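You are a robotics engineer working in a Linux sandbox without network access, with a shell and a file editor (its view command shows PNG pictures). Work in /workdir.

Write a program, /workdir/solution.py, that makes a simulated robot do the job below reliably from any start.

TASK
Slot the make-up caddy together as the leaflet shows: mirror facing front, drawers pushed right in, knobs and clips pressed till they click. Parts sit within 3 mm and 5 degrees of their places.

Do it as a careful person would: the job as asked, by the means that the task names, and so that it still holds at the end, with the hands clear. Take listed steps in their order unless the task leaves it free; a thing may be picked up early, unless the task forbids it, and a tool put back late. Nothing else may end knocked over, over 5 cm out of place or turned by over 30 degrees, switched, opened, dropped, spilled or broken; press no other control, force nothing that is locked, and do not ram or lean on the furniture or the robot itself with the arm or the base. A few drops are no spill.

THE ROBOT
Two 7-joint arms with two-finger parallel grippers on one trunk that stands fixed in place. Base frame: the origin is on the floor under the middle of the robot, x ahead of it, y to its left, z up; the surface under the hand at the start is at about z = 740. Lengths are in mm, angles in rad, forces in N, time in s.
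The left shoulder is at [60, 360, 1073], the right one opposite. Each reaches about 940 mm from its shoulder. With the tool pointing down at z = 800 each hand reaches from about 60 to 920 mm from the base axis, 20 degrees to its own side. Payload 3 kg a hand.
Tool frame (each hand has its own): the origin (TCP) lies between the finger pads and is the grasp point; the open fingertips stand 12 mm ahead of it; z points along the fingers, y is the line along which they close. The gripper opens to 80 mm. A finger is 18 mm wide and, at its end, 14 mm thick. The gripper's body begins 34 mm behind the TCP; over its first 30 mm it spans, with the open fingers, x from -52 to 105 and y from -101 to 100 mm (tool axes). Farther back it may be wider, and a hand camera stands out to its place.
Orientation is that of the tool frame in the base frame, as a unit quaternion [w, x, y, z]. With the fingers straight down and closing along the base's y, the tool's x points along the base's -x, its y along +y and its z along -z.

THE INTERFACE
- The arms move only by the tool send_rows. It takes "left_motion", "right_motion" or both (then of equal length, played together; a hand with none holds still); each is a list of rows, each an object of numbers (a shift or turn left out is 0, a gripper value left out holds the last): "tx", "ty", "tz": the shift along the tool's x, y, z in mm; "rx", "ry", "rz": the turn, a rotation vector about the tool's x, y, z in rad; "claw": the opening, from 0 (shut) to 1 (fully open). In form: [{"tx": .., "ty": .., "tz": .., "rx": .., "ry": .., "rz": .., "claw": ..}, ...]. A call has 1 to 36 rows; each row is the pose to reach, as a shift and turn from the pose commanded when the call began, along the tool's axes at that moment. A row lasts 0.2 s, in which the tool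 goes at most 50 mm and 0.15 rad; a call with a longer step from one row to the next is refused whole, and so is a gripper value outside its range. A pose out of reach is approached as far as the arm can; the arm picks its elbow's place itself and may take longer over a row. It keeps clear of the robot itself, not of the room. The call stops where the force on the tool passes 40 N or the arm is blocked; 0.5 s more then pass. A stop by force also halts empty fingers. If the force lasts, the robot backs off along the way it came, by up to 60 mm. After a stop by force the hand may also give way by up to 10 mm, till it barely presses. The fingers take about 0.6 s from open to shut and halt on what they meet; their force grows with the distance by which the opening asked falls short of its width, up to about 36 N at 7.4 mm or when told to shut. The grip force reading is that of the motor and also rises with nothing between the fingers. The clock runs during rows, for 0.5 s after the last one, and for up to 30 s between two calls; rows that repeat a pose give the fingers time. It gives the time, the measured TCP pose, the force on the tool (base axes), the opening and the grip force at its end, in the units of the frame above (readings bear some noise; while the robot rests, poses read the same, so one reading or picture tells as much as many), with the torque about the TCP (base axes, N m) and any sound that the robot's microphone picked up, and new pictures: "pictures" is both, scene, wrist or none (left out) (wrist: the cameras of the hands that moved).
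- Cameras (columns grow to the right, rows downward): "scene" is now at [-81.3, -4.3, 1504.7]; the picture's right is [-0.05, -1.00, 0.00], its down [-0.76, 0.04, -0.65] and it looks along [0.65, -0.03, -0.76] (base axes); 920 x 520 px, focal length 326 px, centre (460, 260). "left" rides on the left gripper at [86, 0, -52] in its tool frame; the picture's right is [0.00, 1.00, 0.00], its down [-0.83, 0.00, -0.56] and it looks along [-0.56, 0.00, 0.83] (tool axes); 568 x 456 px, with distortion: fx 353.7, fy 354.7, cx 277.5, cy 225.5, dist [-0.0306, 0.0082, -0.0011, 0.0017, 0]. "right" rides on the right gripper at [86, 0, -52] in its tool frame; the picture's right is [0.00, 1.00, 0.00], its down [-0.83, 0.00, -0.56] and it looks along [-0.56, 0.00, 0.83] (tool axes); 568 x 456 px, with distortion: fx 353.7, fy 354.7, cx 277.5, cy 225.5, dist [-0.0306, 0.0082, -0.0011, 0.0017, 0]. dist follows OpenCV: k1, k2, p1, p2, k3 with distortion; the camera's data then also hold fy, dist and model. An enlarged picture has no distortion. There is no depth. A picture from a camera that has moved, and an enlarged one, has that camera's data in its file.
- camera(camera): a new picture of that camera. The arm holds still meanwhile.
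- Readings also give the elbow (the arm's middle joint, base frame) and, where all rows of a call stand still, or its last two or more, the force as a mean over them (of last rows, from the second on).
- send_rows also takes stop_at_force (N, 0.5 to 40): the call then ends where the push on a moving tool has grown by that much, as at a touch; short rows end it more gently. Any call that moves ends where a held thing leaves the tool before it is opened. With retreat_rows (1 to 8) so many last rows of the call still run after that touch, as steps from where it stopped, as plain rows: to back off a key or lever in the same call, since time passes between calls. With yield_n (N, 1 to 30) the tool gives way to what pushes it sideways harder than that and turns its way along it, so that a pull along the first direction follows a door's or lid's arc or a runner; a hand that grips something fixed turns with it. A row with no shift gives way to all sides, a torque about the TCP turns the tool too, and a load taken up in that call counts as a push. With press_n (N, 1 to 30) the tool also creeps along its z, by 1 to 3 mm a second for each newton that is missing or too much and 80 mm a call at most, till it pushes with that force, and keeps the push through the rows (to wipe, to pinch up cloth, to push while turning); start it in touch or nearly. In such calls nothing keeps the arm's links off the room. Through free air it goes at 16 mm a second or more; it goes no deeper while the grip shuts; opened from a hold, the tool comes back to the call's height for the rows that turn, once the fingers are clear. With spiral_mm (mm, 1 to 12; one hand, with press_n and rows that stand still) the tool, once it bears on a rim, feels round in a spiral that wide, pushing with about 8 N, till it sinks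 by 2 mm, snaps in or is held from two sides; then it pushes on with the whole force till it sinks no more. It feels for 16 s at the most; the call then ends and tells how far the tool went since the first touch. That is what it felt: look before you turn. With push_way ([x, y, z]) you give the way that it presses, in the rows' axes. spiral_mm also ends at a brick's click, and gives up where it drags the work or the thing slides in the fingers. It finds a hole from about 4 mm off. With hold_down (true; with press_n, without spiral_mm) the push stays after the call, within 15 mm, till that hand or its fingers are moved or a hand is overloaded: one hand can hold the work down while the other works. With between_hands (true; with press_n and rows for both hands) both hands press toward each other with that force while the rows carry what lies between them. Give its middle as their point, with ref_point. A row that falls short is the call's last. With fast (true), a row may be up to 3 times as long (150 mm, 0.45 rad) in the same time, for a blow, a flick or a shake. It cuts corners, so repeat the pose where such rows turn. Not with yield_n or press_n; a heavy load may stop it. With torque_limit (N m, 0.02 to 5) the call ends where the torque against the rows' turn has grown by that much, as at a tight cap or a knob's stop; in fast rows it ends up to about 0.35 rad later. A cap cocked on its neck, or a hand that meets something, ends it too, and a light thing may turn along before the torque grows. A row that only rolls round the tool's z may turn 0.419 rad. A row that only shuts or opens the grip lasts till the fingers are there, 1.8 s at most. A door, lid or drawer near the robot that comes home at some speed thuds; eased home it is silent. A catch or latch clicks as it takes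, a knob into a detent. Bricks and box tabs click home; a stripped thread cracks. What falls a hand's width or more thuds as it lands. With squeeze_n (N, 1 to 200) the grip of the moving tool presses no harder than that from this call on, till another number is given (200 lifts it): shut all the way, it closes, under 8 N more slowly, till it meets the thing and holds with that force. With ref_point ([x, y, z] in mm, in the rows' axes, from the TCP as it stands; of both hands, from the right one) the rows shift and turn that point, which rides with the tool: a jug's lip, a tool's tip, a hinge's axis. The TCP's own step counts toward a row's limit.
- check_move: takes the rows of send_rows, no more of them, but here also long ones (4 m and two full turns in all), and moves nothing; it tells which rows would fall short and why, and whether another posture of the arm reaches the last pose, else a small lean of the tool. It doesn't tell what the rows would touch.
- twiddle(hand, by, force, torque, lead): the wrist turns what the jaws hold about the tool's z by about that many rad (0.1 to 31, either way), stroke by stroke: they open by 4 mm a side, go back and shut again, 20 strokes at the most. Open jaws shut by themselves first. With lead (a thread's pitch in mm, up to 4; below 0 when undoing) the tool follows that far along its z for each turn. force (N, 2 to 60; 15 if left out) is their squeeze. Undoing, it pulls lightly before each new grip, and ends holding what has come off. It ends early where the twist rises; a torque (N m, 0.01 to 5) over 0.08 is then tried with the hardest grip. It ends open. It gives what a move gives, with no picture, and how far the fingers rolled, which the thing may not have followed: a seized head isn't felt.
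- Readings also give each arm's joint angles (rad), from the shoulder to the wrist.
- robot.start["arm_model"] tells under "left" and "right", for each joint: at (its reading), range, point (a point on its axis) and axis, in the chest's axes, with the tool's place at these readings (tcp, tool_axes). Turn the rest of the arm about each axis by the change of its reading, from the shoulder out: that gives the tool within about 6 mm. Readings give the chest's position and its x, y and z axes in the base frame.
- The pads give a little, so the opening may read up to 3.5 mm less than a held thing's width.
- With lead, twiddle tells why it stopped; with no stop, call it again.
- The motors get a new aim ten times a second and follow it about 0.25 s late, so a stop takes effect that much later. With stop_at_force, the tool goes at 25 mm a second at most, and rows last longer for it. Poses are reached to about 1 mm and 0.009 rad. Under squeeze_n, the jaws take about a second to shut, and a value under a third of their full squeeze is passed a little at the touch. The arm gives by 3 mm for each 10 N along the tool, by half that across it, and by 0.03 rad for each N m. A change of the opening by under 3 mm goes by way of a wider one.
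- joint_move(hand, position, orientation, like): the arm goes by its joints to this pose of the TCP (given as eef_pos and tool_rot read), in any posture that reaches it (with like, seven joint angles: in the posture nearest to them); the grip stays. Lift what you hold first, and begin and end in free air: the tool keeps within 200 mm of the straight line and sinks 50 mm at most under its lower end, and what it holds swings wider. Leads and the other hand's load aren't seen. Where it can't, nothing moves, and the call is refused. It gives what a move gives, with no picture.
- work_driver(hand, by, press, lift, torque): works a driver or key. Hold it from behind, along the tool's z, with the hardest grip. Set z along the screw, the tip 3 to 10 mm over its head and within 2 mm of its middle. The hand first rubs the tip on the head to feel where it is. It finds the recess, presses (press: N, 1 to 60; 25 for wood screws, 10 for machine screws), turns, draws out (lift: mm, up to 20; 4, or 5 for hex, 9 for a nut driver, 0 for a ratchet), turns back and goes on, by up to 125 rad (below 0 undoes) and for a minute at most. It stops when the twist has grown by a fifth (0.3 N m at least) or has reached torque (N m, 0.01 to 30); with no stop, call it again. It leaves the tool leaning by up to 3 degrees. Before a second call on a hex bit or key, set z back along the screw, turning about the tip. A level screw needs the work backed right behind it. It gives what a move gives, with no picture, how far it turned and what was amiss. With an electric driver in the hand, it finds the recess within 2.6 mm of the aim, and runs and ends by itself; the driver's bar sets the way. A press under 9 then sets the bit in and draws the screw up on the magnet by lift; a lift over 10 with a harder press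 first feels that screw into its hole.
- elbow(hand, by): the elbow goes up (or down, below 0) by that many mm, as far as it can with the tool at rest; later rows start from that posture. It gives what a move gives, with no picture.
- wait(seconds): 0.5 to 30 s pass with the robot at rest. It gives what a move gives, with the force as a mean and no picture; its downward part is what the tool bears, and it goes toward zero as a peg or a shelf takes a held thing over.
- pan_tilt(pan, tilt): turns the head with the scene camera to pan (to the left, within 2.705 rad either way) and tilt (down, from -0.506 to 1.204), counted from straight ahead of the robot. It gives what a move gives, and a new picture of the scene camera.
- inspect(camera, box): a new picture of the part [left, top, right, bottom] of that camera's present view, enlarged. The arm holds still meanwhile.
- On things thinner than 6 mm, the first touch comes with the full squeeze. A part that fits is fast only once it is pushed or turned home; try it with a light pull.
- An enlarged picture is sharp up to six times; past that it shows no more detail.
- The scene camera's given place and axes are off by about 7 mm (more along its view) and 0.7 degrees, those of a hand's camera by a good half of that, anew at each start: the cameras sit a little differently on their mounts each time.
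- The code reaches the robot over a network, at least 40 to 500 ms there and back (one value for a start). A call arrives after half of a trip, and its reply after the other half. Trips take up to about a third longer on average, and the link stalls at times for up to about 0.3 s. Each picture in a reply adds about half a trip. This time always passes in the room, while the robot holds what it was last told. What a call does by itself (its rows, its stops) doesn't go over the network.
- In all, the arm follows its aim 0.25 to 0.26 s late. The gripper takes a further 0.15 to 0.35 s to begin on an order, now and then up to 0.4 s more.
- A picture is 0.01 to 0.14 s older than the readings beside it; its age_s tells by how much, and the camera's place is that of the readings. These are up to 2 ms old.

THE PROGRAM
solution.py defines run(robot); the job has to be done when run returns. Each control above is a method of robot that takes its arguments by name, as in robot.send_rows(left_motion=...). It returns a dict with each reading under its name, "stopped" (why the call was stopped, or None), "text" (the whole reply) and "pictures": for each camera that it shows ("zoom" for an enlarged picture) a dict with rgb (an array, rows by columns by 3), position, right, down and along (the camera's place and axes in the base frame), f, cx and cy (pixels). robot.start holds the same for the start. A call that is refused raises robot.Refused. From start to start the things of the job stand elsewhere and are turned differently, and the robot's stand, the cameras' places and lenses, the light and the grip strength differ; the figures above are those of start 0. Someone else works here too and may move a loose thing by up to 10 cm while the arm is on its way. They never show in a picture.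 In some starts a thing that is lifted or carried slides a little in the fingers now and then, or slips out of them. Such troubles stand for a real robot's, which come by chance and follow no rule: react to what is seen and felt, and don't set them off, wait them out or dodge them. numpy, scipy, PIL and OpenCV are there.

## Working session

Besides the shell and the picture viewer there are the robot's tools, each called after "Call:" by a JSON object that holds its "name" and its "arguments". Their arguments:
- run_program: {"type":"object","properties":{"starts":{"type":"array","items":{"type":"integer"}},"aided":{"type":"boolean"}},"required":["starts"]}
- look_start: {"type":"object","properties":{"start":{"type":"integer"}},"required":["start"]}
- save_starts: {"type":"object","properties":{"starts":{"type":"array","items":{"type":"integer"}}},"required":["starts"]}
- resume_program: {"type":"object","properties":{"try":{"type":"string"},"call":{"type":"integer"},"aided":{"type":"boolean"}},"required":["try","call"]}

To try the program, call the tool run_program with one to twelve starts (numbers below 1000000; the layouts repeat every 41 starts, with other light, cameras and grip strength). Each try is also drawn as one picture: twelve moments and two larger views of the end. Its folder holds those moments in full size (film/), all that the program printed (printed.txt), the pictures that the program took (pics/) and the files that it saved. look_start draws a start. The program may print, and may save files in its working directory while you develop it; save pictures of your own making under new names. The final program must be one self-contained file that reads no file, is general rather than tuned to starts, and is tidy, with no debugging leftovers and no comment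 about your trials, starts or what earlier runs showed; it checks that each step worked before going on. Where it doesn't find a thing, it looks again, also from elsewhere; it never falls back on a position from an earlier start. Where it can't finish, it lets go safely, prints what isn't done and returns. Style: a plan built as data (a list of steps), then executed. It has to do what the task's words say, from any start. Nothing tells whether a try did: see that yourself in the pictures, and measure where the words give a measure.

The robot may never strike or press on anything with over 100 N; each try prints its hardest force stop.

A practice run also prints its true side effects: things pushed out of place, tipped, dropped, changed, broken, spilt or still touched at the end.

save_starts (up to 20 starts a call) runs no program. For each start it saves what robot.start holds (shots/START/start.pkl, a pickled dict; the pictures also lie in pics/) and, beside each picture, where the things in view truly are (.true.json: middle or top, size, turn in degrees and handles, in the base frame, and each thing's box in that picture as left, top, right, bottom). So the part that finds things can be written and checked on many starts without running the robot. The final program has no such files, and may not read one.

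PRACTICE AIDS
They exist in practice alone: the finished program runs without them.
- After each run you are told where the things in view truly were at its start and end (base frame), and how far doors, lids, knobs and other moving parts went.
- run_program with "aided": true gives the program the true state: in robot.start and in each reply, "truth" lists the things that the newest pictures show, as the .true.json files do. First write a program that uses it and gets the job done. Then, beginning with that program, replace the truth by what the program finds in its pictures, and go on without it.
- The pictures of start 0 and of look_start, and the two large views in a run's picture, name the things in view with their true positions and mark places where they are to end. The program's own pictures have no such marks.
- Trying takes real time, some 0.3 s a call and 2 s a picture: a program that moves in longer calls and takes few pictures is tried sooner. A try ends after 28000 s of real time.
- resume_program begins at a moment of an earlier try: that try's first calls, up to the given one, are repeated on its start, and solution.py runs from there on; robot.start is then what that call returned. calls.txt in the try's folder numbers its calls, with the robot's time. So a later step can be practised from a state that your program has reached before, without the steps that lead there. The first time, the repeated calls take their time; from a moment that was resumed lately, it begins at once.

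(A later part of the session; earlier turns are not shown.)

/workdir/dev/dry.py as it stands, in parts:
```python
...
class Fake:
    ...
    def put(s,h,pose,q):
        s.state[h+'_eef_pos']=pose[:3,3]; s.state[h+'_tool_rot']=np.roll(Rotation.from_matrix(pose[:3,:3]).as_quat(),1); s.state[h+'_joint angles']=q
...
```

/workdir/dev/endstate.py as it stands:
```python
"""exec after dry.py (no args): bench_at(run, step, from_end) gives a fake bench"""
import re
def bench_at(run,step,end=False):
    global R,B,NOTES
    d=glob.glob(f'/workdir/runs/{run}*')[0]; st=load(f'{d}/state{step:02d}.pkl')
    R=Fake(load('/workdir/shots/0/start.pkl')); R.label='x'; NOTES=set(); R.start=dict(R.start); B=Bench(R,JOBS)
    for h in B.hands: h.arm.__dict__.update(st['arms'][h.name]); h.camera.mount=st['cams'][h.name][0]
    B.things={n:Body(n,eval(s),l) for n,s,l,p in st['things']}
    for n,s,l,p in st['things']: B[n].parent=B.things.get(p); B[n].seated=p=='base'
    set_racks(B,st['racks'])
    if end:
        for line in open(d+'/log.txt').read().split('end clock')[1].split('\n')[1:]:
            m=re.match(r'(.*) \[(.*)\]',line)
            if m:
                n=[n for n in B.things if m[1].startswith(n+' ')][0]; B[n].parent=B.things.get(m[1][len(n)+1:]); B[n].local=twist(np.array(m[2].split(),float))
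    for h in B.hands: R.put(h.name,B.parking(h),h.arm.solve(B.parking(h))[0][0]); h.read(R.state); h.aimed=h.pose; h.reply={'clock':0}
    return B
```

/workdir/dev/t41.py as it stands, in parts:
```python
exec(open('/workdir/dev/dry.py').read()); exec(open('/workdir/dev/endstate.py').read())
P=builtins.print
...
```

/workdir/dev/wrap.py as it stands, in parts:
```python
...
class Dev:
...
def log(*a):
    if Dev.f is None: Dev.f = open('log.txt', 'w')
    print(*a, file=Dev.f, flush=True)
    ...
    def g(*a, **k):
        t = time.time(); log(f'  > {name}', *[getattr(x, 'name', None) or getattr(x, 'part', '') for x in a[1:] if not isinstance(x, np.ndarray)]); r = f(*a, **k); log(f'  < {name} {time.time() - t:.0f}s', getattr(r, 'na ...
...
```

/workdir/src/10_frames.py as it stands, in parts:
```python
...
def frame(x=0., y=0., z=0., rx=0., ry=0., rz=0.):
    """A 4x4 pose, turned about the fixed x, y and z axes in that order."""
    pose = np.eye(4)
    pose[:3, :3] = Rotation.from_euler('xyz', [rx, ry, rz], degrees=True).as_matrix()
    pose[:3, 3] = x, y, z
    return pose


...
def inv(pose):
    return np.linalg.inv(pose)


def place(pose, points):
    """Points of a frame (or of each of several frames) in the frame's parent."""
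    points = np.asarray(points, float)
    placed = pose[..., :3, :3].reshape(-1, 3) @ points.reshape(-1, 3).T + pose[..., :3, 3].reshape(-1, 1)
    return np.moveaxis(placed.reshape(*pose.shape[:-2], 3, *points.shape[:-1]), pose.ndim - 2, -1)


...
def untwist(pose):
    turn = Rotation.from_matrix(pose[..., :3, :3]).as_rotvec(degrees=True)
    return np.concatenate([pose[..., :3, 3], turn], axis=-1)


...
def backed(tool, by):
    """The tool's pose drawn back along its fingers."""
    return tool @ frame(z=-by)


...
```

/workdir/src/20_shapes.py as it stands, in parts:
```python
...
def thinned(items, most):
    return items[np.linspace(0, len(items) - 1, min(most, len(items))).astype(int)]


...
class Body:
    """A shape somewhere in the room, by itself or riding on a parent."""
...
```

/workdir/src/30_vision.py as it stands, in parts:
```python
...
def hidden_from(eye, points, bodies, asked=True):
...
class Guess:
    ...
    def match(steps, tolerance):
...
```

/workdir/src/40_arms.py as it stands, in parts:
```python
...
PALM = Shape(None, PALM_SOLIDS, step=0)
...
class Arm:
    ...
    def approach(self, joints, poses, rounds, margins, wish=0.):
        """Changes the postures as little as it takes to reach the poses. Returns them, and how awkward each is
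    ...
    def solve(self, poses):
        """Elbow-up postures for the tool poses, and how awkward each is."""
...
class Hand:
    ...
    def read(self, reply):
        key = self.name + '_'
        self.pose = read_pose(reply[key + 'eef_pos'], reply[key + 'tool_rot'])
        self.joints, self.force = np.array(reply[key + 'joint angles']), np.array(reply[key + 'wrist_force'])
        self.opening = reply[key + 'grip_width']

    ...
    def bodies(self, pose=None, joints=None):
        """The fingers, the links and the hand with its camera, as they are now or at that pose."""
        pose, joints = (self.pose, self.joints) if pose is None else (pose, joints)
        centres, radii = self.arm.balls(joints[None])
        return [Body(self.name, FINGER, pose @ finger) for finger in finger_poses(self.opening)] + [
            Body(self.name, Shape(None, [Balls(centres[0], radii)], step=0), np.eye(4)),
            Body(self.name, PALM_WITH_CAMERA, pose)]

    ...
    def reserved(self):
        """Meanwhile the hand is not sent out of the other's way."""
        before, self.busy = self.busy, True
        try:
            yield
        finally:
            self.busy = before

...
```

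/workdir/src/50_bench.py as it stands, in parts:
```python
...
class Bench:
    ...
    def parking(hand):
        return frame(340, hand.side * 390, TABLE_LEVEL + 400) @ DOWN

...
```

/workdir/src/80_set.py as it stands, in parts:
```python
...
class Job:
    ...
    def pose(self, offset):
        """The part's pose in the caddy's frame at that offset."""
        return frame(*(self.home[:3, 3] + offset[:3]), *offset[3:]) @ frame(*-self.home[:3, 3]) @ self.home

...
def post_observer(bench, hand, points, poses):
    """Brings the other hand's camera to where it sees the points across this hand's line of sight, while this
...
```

```bash
cd /workdir; for r in 034_start44 034_start49; do grep -B9 "TROUBLE.*knob slipped" runs/$r/log.txt | sed "s/ T \[[^]]*\]//; s/  */ /g; s/{'stop_at_force': \([0-9.]*\)}/<\1>/" | cut -c1-175; done
```

```text
#1095 2213.2 l joint n1 [0 0 0] -> [ 391. -118. 965.6] F [ 1. 0.1 -0.3] w 79.6 
 f212 0.1s track base [ 0.26 0.32 0.14 0. 0.03 -0.11] sup 0.85
 < regroup
== step 18 lower knob calls 1096 clock 2213 real 2309
#1097 2215.7 l joint n1 [0 0 0] -> [ 461.4 177.6 1100.2] F [-0.2 -0.8 0.5] w 79.6 
#1098 2217.6 l joint n1 [0 0 0] -> [ 339.4 390.1 1140.1] F [ 0.6 -1.8 -0.7] w 79.6 
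#1099 2219.6 r joint n1 [0 0 0] -> [ 447.3 -272.6 1044.6] F [-0.6 0.4 -0.6] w 12.4 
#1100 2221.6 r joint n1 [0 0 0] -> [ 483. -196.7 899.8] F [ 0.2 -0.6 0.2] w 12.4 
#1101 2223.8 r send_ n7 [-42.7 -0.1 108.8] -> [ 482.2 -196.7 783.2] F [ 0. 1.5 -0.4] w 0.0 
TROUBLE the lower knob slipped out of the fingers
--
#1123 2291.3 r send_ n1 [0 0 0] 0.32422877081808255 -> [ 502.1 -267. 817.8] F [-0.7 -0.1 0.1] w 25.8 
#1124 2293.1 r send_ n5 [-0.4 1.7 47.7] -> [ 498.1 -243.5 775.6] F [ 0.4 -0.5 0.3] w 25.8 
#1125 2295.2 r send_ n7 [ 0. 0. 22.] <6> -> [ 494.3 -233. 756.9] F [-0.4 -1. 0.1] w 25.8 
#1126 2296.6 r send_ n1 [0 0 0] 0.0 -> [ 494.3 -233. 756.9] F [ 0. -0.3 0.1] w 12.6 
#1127 2299.2 r send_ n9 [ 14. -0. -24.2] <12> -> [ 495. -232.8 785.4] F [-0.3 -0.4 -0.2] w 12.6 
#1128 2301.4 r send_ n7 [ 57.8 0.5 -99.5] -> [ 495.8 -233.2 899. ] F [-0.5 -0.1 -0.3] w 12.6 
#1129 2302.9 r joint n1 [0 0 0] -> [ 429.2 -379.7 900.2] F [-0.6 0.6 -0.3] w 12.5 
#1130 2305.1 r send_ n7 [-51.4 0. 89.3] -> [ 429.8 -378.7 796.4] F [ 0.3 -0.8 0. ] w 12.5 
#1131 2306.4 r send_ n3 [-12.5 0. 21.7] -> [ 430.3 -378.8 771.7] F [0.4 0.5 0.1] w 0.0 
TROUBLE the lower knob slipped out of the fingers
--
#2117 4911.7 r send_ n7 [-0. 0. 22.] <6> -> [ 658.3 -299.9 755.2] F [-1.1 -1. 1.9] w 25.9 STOP stopped in row 7 (right hand): the force on the tool passed its limit at 40 N (t
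#2118 4912.8 r send_ n2 [ 0. 0. -0.7] -> [ 658.2 -299.9 755.5] F [-1.6 0.6 -0.3] w 25.9 
#2119 4914.2 r send_ n1 [0 0 0] 0.0 -> [ 658.2 -299.9 755.5] F [ 0.1 -0.9 0.2] w 12.6 
#2120 4916.6 r send_ n8 [ 14.8 0.1 -23.8] <12> -> [ 658. -300. 784.1] F [ 0.5 0.5 -0.7] w 12.6 
#2121 4919.0 r send_ n7 [ 61.5 0.3 -98.6] -> [ 657.5 -299.1 899.6] F [0.1 0.2 0.1] w 12.6 
#2122 4921.9 r joint n1 [0 0 0] -> [ 602.2 -306.4 883.7] F [-0.9 -0.3 0.6] w 12.6 
#2123 4924.9 r joint n1 [0 0 0] -> [ 539.8 -278.6 879.9] F [ 0.3 -0.1 -0.5] w 12.6 
#2124 4927.9 r joint n1 [0 0 0] -> [ 485.4 -225.9 899.6] F [ 0. -0.1 -0.2] w 12.6 
#2125 4930.3 r send_ n8 [-67.7 0. 100.3] -> [ 484.7 -225. 779.6] F [-0.3 0. -0.4] w 0.1 STOP stopped in row 8 (right hand): the held thing left the tool heard=thud
TROUBLE the lower knob slipped out of the fingers
--
#2184 5117.2 r send_ n6 [ 0.6 0.5 48.3] -> [ 672.2 -309.4 775.7] F [ 0.4 -0.4 0.4] w 26.1 
#2185 5119.4 r send_ n7 [ 0. 0. 22.] <6> -> [ 670.8 -298.7 755.3] F [ 0.5 -1.1 -0.1] w 26.1 
#2186 5120.5 r send_ n2 [0. 0. 0.] -> [ 670.9 -298.8 755.5] F [-1. -0.2 -0.9] w 26.1 
#2187 5121.7 r send_ n2 [ 0.2 0.6 -0.4] -> [ 672.1 -297.8 756.7] F [-0.4 0.4 -0.4] w 26.1 
#2188 5123.1 r send_ n1 [0 0 0] 0.0 -> [ 672. -297.9 756.7] F [-1.3 0.6 0.6] w 12.6 
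#2189 5125.5 r send_ n8 [ 14. 0. -24.2] <12> -> [ 673. -298.4 785.3] F [ 0.2 0.5 -0.3] w 12.6 
#2190 5127.9 r send_ n7 [ 58.2 0.9 -99.8] -> [ 673.7 -297.4 901.5] F [-0.3 0.7 0.1] w 12.6 
#2191 5130.2 r joint n1 [0 0 0] -> [ 669.5 -300.2 899.4] F [ 0.6 -0.8 0.1] w 12.6 
#2192 5132.4 r send_ n7 [-51.2 -0. 89. ] -> [ 669.6 -301.2 796.2] F [-0.3 0.2 0. ] w 0.0 
TROUBLE the lower knob slipped out of the fingers
#1235 2917.3 r joint n1 [0 0 0] -> [ 463.1 -342.7 861.6] F [-0.1 -0.6 -0.9] w 80.1 
#1236 2919.5 r joint n1 [0 0 0] -> [ 493.2 -370.7 819.5] F [-0.1 -0.8 0.4] w 80.1 
#1237 2920.9 r send_ n1 [0 0 0] 0.625 -> [ 493.1 -370.7 819.6] F [ 0. -0.4 0.7] w 49.9 
 f204 0.3s | upper knob [-0.17 -0.72 -0.06 -0. 0. -0.08] sup 0.85 n 86
#1239 2922.9 r send_ n1 [0 0 0] 0.4066478694231236 -> [ 493.1 -370.7 819.6] F [-0.3 0.1 -1. ] w 33.4 
#1240 2924.9 r send_ n6 [ 0.1 -0.7 48.1] -> [ 467.8 -371.3 778.1] F [-0.5 -0.2 -0.1] w 33.4 
#1241 2927.0 r send_ n7 [-0. -0. 22.] <6> -> [ 457.6 -371.3 759.6] F [ 0. 0.1 -0.1] w 33.4 
#1242 2928.4 r send_ n1 [0 0 0] 0.0 -> [ 457.6 -371.3 759.6] F [1. 0.4 0.7] w 18.9 
#1243 2931.0 r send_ n9 [ 14. -0. -24.2] <12> -> [ 457.5 -371.3 785.4] F [-0.3 -0.4 -0.8] w 0.0 STOP stopped in row 9 (right hand): the held thing left the tool 
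TROUBLE the upper knob slipped out of the fingers
```

```bash
cd /workdir; grep -v "^#" runs/034_start44/log.txt | sed -n '/== step 24/,/^end/p' | grep -v "grasp.*-inf\|posture\|views 1 r" | sed 's/  */ /g' | cut -c1-150 | grep -v "track base\|PLACED" | head -120
```

```text
== step 24 look it over calls 1526 clock 3106 real 3195
 f284 0.1s track right post wall [-0.13 0.16 -0.42 -0.19 0.02 0.08] sup 0.87
 f285 0.1s track left post wall [ 0.07 0.1 0.1 -0.11 -0.07 -0.13] sup 0.82
 f286 0.1s track right side wall [ 0.07 -0.1 -0.1 -0.1 -0.3 -0.16] sup 0.89
 f287 0.1s track left side wall [-0.02 -0.04 0.19 0.23 0.12 0.14] sup 0.82
 f288 0.1s track back board [-0.14 0.11 -0.72 0.16 -0.17 0.02] sup 0.95
 f289 0.1s track right pocket front [-0.06 0.26 -0.02 0.5 0.03 0.25] sup 0.91
 f290 0.0s track left pocket front [ 0.11 0.14 0.33 -0.05 -0.37 0.08] sup 0.88
 f291 0.1s track right divider [-0.06 0.14 -0.23 0.06 0.02 0.33] sup 0.92
 f292 0.0s track left divider [ 0.21 0.04 0.41 0.04 -0.03 0.31] sup 0.96
 f293 0.0s track shelf [ 0. -1.23 -0.04 0.05 -0.07 0.09] sup 1.00
 f294 0.1s track window board [ 0.14 -0.11 0.17 0.04 0.04 0.46] sup 0.88
 f295 0.1s track lower drawer [-0.32 0.82 -0.4 0.1 0.35 0.46] sup 0.98
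 f296 0.3s track upper drawer [ 0.3 -0.45 -0.29 -1.38 -0.09 0.14] sup 0.74
 f297 0.2s track lower knob [0.13 0.24 0.33 0.08 0.03 0.82] sup 0.59
 f298 0.3s track upper knob [ 0.13 -0.63 -0.02 0.03 0. -0.07] sup 0.66
 f299 0.1s track mirror [ 0.61 0.16 0.24 0.11 -0.13 0.05] sup 0.87
 f300 0.3s track right clip [-0.07 0.2 0.02 0.01 -0.62 0.08] sup 0.68
 f301 0.0s track left clip [-0.06 0.18 -0.11 0.1 0.48 -0.3 ] sup 0.81
 f302 0.7s track cup [-0.53 -2.03 0.29 -1.81 0.44 0.11] sup 0.74
 > make_room lower knob
 > set_aside lower knob lower knob
 grasp 5.5s -6.0 right lower knob [-0.09 10.54 2.06] z [-0.01 -0.86 -0.5 ] x [-0.02 0.5 -0.86] turn 0 lean 0
 f303 0.2s | lower knob [ 0.94 1.66 -0.01 0. 0. 0.8 ] sup 0.50 n 20
 f305 3.2s seek lower knob views 3 r 27 q 0.75 [ 482.22 -153.08 751.78 105.88 -38.83 24.33]
TROUBLE there is no room to grip the lower knob
 > regroup
 < regroup
== step 24 look it over calls 1559 clock 3207 real 3449
 f308 0.1s track right post wall [-0.13 0.4 -0.97 -0.22 0.08 0.09] sup 0.86
 f309 0.2s track left post wall [-0.01 0.22 -0.5 -0.06 -0.06 -0.41] sup 0.82
 f310 0.1s track right side wall [ 0.13 0.1 -0.66 -0.02 -0.16 -0.11] sup 0.90
 f311 0.1s track left side wall [-0.23 0.03 -0.51 0.04 -0.18 -0.02] sup 0.84
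 f312 0.1s track back board [-0.19 0.26 -1.07 -0.02 -0.02 0.03] sup 0.95
 f313 0.1s track right pocket front [ 0.15 0.17 -0.74 0.09 0.09 0.32] sup 0.91
 f314 0.0s track left pocket front [-0.24 0.33 -0.45 -0.17 -0.36 0.12] sup 0.90
 f315 0.1s track right divider [ 0.09 0.25 -0.83 -0.02 0.07 0.33] sup 0.93
 f316 0.0s track left divider [-0. 0.36 -0.2 0.02 -0.33 0.17] sup 0.97
 f317 0.2s track shelf [-0. 1.08 0.03 -0.05 -0.05 0.06] sup 0.12
 f318 0.1s track window board [ 0.15 -0.03 -0.04 0.09 0.14 0.43] sup 0.88
 f319 0.1s track lower drawer [-0.45 1.07 -0.67 0.4 0.43 0.39] sup 0.97
 f320 0.3s track upper drawer [ 0.32 -0.49 -0.64 -1.47 0.21 0.17] sup 0.76
 f321 0.3s track lower knob [-0.22 0.14 -0.18 0.3 0.03 -0.08] sup 0.68
 f322 0.3s track upper knob [-0.08 -0.48 -0.6 0.11 -0.01 -0.49] sup 0.65
 f323 0.1s track mirror [ 0.67 0.35 -0.04 0.09 0.07 0.04] sup 0.88
 f324 0.3s track right clip [-0.09 0.49 -0.44 0.2 -0.28 0.03] sup 0.68
 f325 0.1s track left clip [-0.24 0.41 -0.55 0.05 0.47 -0.4 ] sup 0.81
 f326 0.8s track cup [-0.11 -0.96 -0.26 -1.02 -1.17 -0.31] sup 0.74
 > make_room lower knob
 > set_aside lower knob lower knob
 < set_aside 11s False
 < make_room 12s None
 > pick_up lower knob
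 < pick_up 0s False
 > free_up lower knob
 > drag lower knob
 grasp 1.8s -1.2 right lower knob [10.88 14.67 5.14] z [-0.61 -0.73 -0.32] x [ 0.18 0.26 -0.95] turn 0 lean 0
 grasp 1.7s -1.2 right lower knob [10.88 14.67 5.14] z [-0.61 -0.73 -0.32] x [ 0.18 0.26 -0.95] turn 0 lean 0
 f328 5.4s seek lower knob views 3 r 27 q 0.76 [ 481.6 -152.07 746.02 68.52 67.36 -70.94]
 < drag 46s True
 < free_up 46s None
 > make_room lower knob
 > set_aside lower knob lower knob
 < set_aside 11s False
 < make_room 13s None
 > pick_up lower knob
 < pick_up 0s False
 > free_up lower knob
 > drag lower knob
 grasp 3.2s -2.2 right lower knob [-15.73 -3.36 23.2 ] z [ 0.74 -0.01 -0.67] x [-0.67 -0.01 -0.74] turn 0 lean 0
 grasp 2.9s -2.2 right lower knob [-15.73 -3.36 23.2 ] z [ 0.74 -0.01 -0.67] x [-0.67 -0.01 -0.74] turn 0 lean 0
 f330 3.3s seek lower knob views 3 r 27 q 0.82 [ 481.83 -152.46 746.02 68.61 67.31 -71.03]
 < drag 45s True
 < free_up 45s None
 > make_room lower knob
 > set_aside lower knob lower knob
 < set_aside 11s False
 < make_room 13s None
 > pick_up lower knob
 < pick_up 0s False
 > free_up lower knob
 > drag lower knob
 grasp 3.0s -1.7 right lower knob [-15.91 0.16 23.94] z [ 0.74 -0.01 -0.67] x [-0.67 -0.01 -0.74] turn 0 lean 0
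 grasp 2.7s -1.7 right lower knob [-15.91 0.16 23.94] z [ 0.74 -0.01 -0.67] x [-0.67 -0.01 -0.74] turn 0 lean 0
 f332 3.4s seek lower knob views 3 r 27 q 0.74 [ 482.04 -152.27 746.02 68.44 67.42 -70.85]
 < drag 41s True
 < free_up 41s None
 > make_room lower knob
 > set_aside lower knob lower knob
 < set_aside 12s False
 < make_room 13s None
 > pick_up lower knob
 < pick_up 0s False
 > free_up lower knob
 > drag lower knob
 grasp 3.2s -2.0 right lower knob [-15.72 -3.37 23.2 ] z [ 0.74 -0.01 -0.67] x [-0.67 -0.01 -0.74] turn 0 lean 0
 grasp 2.8s -2.0 right lower knob [-15.72 -3.37 23.2 ] z [ 0.74 -0.01 -0.67] x [-0.67 -0.01 -0.74] turn 0 lean 0
 f334 3.3s seek lower knob views 3 r 27 q 0.78 [ 482.06 -152.19 746.02 68.71 67.25 -71.13]
 < drag 44s True
 < free_up 44s None
 > make_room lower knob
 > set_aside lower knob lower knob
 < set_aside 12s False
 < make_room 13s None
 > pick_up lower knob
 < pick_up 0s False
 > free_up lower knob
 > drag lower knob
 grasp 3.4s -2.2 right lower knob [-15.73 -3.32 23.19] z [ 0.74 -0.01 -0.67] x [-0.67 -0.02 -0.74] turn 0 lean 0
 grasp 3.1s -2.2 right lower knob [-15.73 -3.32 23.19] z [ 0.74 -0.01 -0.67] x [-0.67 -0.02 -0.74] turn 0 lean 0
 f336 3.3s seek lower knob views 3 r 27 q 0.74 [ 481.82 -152.29 746.02 68.5 67.38 -70.91]
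 < drag 42s True
 < free_up 42s None
 > make_room lower knob
 > set_aside lower knob lower knob
 < set_aside 12s False
 < make_room 13s None
 > pick_up lower knob
 < pick_up 0s False
 > free_up lower knob
```

```bash
cd /workdir; cat > dev/t42.py <<'E'
import re,glob,numpy as np
for lg in sorted(glob.glob('/workdir/runs/0[23][0-9]_*/log.txt')):
    if int(lg.split('/')[-2][:3])<27: continue
    L=open(lg).read().split('\n'); g=None; lev=None
    for i,l in enumerate(L):
        m=re.match(r'  grasp \S+ (\S+) (\w+) (\w+ \w+) \[(.*?)\] z \[(.*?)\]',l)
        if m: g=m
        m=re.match(r'#(\d+) ([\d.]+) (\w) send_ n1 \[0 0 0\] 0.0 .*-> \[(.*?)\].* w ([\d.]+)',l)
        if m and g and 'knob' in g[3] and float(m[5])>2:
            z=float(m[4].split()[2])
            if z>762: continue
            ws=[];t0=float(m[2]);end='';inh=[]
            for k in L[i+1:]:
                mm=re.match(r'#(\d+) ([\d.]+) '+m[3]+r' .* w ([\d.]+)',k)
                if 'sight: mates' in k: inh.append(k.split('in hand')[1].replace('[','').split()[2])
                if mm:
                    w=float(mm[3])
                    if w<1.2: end='SLIP'; break
                    if w>ws[-1]+3 if ws else False: end='ok'; break
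                    ws.append(w)
            if 'TROUBLE dev drop' in ' '.join(L[i:i+40]) and end=='ok': end='dev?'
            print(lg.split('/')[-2],m[1],'z',z,'dir',' '.join(g[5].split()),'w',m[5],ws[len(ws)//2:][:1],ws[-1:],f'{float(mm[2])-t0:.0f}s',end,inh[:3])
E
python dev/t42.py
```

```text
027_start20 885 z 757.7 dir 0.19 -0.84 -0.5 w 12.7 [12.7] [12.7] 14s ok []
027_start20 909 z 756.1 dir -0. -0.98 -0.17 w 12.8 [12.8] [12.8] 47s ok ['-0.88', '-0.42']
027_start23 187 z 754.7 dir 1. 0. -0.03 w 10.3 [10.3] [10.3] 15s ok []
027_start23 260 z 758.9 dir 0.74 -0.61 0.3 w 18.3 [18.3] [18.3] 16s ok []
027_start23 629 z 758.6 dir -0.8 -0.34 0.49 w 12.4 [12.4] [12.4] 14s ok []
027_start23 871 z 758.2 dir 0.88 0.34 0.34 w 10.5 [10.4] [10.4] 14s ok []
027_start23 900 z 756.0 dir -0. -0.98 -0.17 w 12.1 [12.1] [12.1] 49s ok ['-0.23', '-0.33']
032_start41 784 z 757.5 dir -0. -0.98 -0.17 w 12.4 [12.4] [12.4] 59s ok ['0.74', '0.81']
032_start43 840 z 756.6 dir -0. -0.91 -0.41 w 12.6 [12.6] [12.5] 66s ok ['0.04', '-2.29']
032_start50 227 z 756.3 dir 1. -0. -0.01 w 12.4 [12.4] [12.3] 16s ok []
032_start50 364 z 757.4 dir 0.11 -0.96 -0.27 w 12.5 [12.5] [12.5] 14s ok []
032_start50 672 z 757.9 dir 0.86 0.41 -0.32 w 7.4 [33.4] [33.4] 8s ok []
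032_start50 683 z 756.8 dir 0.96 0.26 -0.06 w 20.6 [20.6] [20.6] 14s ok []
032_start50 1081 z 755.4 dir -0. -0.83 -0.56 w 12.7 [12.7] [12.7] 56s ok ['0.32', '-0.08']
034_start44 206 z 755.7 dir -0.49 0.1 0.87 w 12.5 [12.4] [12.5] 15s ok []
034_start44 284 z 756.5 dir -0.5 0.02 0.87 w 12.6 [12.1] [12.1] 15s ok []
034_start44 651 z 756.0 dir 0.39 -0.31 0.87 w 12.5 [12.5] [12.5] 14s ok []
034_start44 895 z 755.4 dir 0.96 -0.15 -0.25 w 12.8 [12.8] [12.8] 17s ok []
034_start44 921 z 755.6 dir -0. -0.91 -0.41 w 12.9 [12.4] [12.4] 313s SLIP ['1.76', '2.52', '2.61']
034_start44 1126 z 756.9 dir 0.54 0.68 0.5 w 12.6 [12.5] [12.5] 10s SLIP []
034_start44 1154 z 757.4 dir 0.88 -0.23 0.41 w 12.5 [12.5] [12.5] 13s ok []
034_start44 1179 z 754.8 dir -0. -0.91 -0.41 w 12.9 [12.5] [12.5] 115s ok ['0.49', '1.65', '2.06']
034_start44 1280 z 757.9 dir 0.85 -0.19 -0.49 w 12.6 [12.5] [12.5] 14s ok []
034_start44 1307 z 757.8 dir 0.87 -0.03 -0.49 w 12.5 [12.4] [12.4] 15s ok []
034_start44 1332 z 754.7 dir -0. -0.91 -0.41 w 12.6 [12.6] [12.6] 59s ok ['-1.61', '-1.5']
034_start44 1991 z 756.3 dir -0. -0.83 -0.56 w 12.6 [12.5] [12.5] 56s ok []
034_start44 2064 z 756.7 dir 0.82 0.34 -0.46 w 12.4 [12.4] [12.4] 15s ok []
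034_start44 2091 z 757.8 dir -0.62 -0.59 0.53 w 12.3 [12.3] [12.3] 14s ok []
034_start44 2119 z 755.5 dir -0. -0.83 -0.56 w 12.6 [12.6] [12.6] 16s SLIP []
034_start44 2160 z 755.9 dir 0.32 0.89 -0.34 w 18.9 [18.9] [18.9] 20s ok []
034_start44 2188 z 756.7 dir -0.8 0.35 -0.49 w 12.6 [12.6] [12.6] 9s SLIP []
034_start44 2376 z 757.6 dir 0.85 -0.34 -0.4 w 18.7 [18.7] [18.7] 18s ok []
034_start44 2404 z 757.5 dir -0.8 0.27 -0.53 w 12.4 [12.4] [12.5] 15s ok []
034_start44 2430 z 755.2 dir -0. -0.83 -0.56 w 12.6 [12.6] [12.6] 62s ok ['-0.29', '0.35']
034_start46 760 z 758.3 dir 0.06 0.97 -0.22 w 12.4 [12.4] [12.4] 16s ok []
034_start46 784 z 757.7 dir -0.36 -0.78 -0.5 w 12.7 [12.7] [12.7] 14s dev? []
034_start46 809 z 756.8 dir -0. -0.98 -0.17 w 12.0 [12.0] [12.0] 8s dev? []
034_start46 835 z 756.6 dir -0. -0.98 -0.17 w 12.2 [12.1] [12.1] 52s ok ['-0.35', '-1.01']
034_start48 176 z 756.3 dir 0.96 0.02 -0.29 w 12.6 [12.6] [12.6] 15s ok []
034_start48 829 z 755.3 dir -0. -0.98 -0.17 w 12.3 [12.3] [12.3] 52s ok ['-0.85', '-0.16']
034_start49 1242 z 759.6 dir 0.34 -0.88 0.34 w 18.9 [] [] 3s SLIP []
034_start49 1272 z 758.6 dir 0.84 0.12 0.54 w 12.1 [12.1] [12.1] 14s ok []
034_start49 1298 z 759.9 dir 0.79 -0.62 -0.01 w 20.1 [20.1] [20.1] 14s ok []
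034_start49 1325 z 759.6 dir 0.83 0.26 -0.5 w 12.4 [12.4] [12.4] 14s ok []
034_start49 1351 z 754.9 dir -0. -0.91 -0.41 w 12.3 [12.3] [12.3] 54s ok ['-0.42', '-0.19']
034_start51 219 z 758.1 dir 0.33 0.37 0.87 w 12.3 [12.4] [12.4] 18s ok []
034_start51 296 z 761.6 dir -0. -0.71 0.71 w 10.5 [10.5] [10.5] 19s ok []
034_start55 2994 z 760.3 dir -0. -0.71 0.71 w 10.6 [10.6] [10.6] 18s ok []
034_start55 3022 z 755.0 dir -0. -0.91 -0.41 w 12.5 [12.5] [12.5] 56s ok ['0.39', '-0.25']
```

```bash
cd /workdir; cat > dev/t43.py <<'E'
exec(open('/workdir/dev/dry.py').read()); exec(open('/workdir/dev/endstate.py').read())
P=builtins.print
b=bench_at('034_start44',18); P(untwist(b['base'].pose))
import sys
for site in ((485,-10),(485,-50),(483,-81),(485,-120),(455,-65),(510,-65)):
  for name in ('lower knob','upper knob'):
    row=[]
    for gi in (0,1,2,3):
        b['base'].pose=frame(*site,752); job=b.jobs[name]; part=b[name]; hand=b.right
        g=[g for g in job.grasps if g.turn==90 and abs(g.pose[2,2]+np.cos(np.radians((54,35,66,80)[gi])))<.01]
        tool=lambda o,g: b['base'].pose@job.pose(o)@g.pose
        g=min(g,key=lambda g: hand.arm.solve(tool(job.approach[-1],g))[1][0])
        keep=part.parent,part.local; part.parent,part.local,hand.load=hand,inv(g.pose),part
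        T=tool(job.approach[0],g); R.put('right',T,hand.arm.solve(T)[0][0]); hand.read(R.state); hand.aimed=hand.pose; hand.opening=13
        h=b.left; R.put('left',b.parking(h),h.arm.solve(b.parking(h))[0][0]); h.read(R.state); h.aimed=h.pose
        watched=np.vstack([place(b['base'].pose@job.pose(o),thinned(part.shape.skin,c)) for o,c in ((job.approach[-1],200),(job.last,100))])
        poses=[tool(job.approach[-1],g),tool(job.last,g),backed(tool(job.last,g),70)]
        t=time.time()
        with hand.reserved():
            try: post_observer(b,hand,watched,poses); hand.opening=13
            except Trouble as e: P(e)
        eye=(h.pose@h.camera.mount)[:3,3]; sc=[x for x in b.scene if x is not part]+hand.bodies(poses[0],hand.joints)[:2]+[Body('p',PALM,poses[0])]
        row.append(f'{1-hidden_from(eye,watched[:200],sc).mean():.2f}/{1-hidden_from((poses[0]@hand.camera.mount)[:3,3],watched[:200],sc).mean():.2f} {(eye-watched.mean(0)).round()} {time.time()-t:.0f}s')
        part.parent,part.local=keep; hand.load=None
    P(site,name,*row,sep=' | ')
E
python dev/t43.py
```

```text
[484.58 -86.12 751.88  -0.09   0.09  -1.16]
(485, -10) | lower knob | 0.76/0.97 [254.   0. 282.] 0s | 0.79/0.97 [254.   0. 282.] 0s | 0.69/0.97 [254.   0. 282.] 0s | 0.16/0.97 [254.   0. 282.] 0s
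(485, -10) | upper knob | 0.70/0.97 [238.   0. 166.] 0s | 0.74/0.97 [238.   0. 166.] 0s | 0.66/0.97 [238.   0. 166.] 0s | 0.62/0.97 [239.  87. 282.] 0s
(485, -50) | lower knob | 0.76/0.97 [254.   0. 282.] 0s | 0.79/0.97 [254.   0. 282.] 0s | 0.69/0.97 [254.   0. 282.] 0s | 0.16/0.97 [254.   0. 282.] 0s
(485, -50) | upper knob | 0.72/0.97 [239.  87. 282.] 0s | 0.74/0.97 [182.  66. 216.] 0s | 0.68/0.97 [239.  87. 282.] 0s | 0.62/0.97 [239.  87. 282.] 0s
(483, -81) | lower knob | 0.05/0.97 [223.  81. 166.] 0s | 0.08/0.97 [223.  81. 166.] 0s | 0.03/0.97 [223.  81. 166.] 0s | 0.00/0.97 [-44. 250. 282.] 0s
(483, -81) | upper knob | 0.72/0.97 [239.  87. 282.] 0s | 0.74/0.97 [182.  66. 216.] 0s | 0.68/0.97 [239.  87. 282.] 0s | 0.62/0.97 [239.  87. 282.] 0s
(485, -120) | lower knob | 0.05/0.97 [223.  81. 166.] 0s | 0.08/0.97 [223.  81. 166.] 0s | 0.00/0.97 [-44. 250. 282.] 0s | 0.00/0.97 [-44. 250. 282.] 0s
(485, -120) | upper knob | 0.37/0.97 [223.  81. 166.] 0s | 0.74/0.97 [182.  66. 216.] 0s | 0.34/0.97 [223.  81. 166.] 0s | 0.29/0.97 [223.  81. 166.] 0s
(455, -65) | lower knob | 0.76/0.97 [254.   0. 282.] 0s | 0.79/0.97 [254.   0. 282.] 0s | 0.69/0.97 [254.   0. 282.] 0s | 0.16/0.97 [254.   0. 282.] 0s
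(455, -65) | upper knob | 0.70/0.97 [238.   0. 166.] 0s | 0.74/0.97 [238.   0. 166.] 0s | 0.69/0.97 [254.   0. 282.] 0s | 0.62/0.97 [239.  87. 282.] 0s
(510, -65) | lower knob | 0.05/0.97 [223.  81. 166.] 0s | 0.08/0.97 [223.  81. 166.] 0s | 0.00/0.97 [-44. 250. 282.] 0s | 0.00/0.97 [-44. 250. 282.] 0s
(510, -65) | upper knob | 0.72/0.97 [239.  87. 282.] 0s | 0.74/0.97 [182.  66. 216.] 0s | 0.68/0.97 [239.  87. 282.] 0s | 0.62/0.97 [239.  87. 282.] 0s
```

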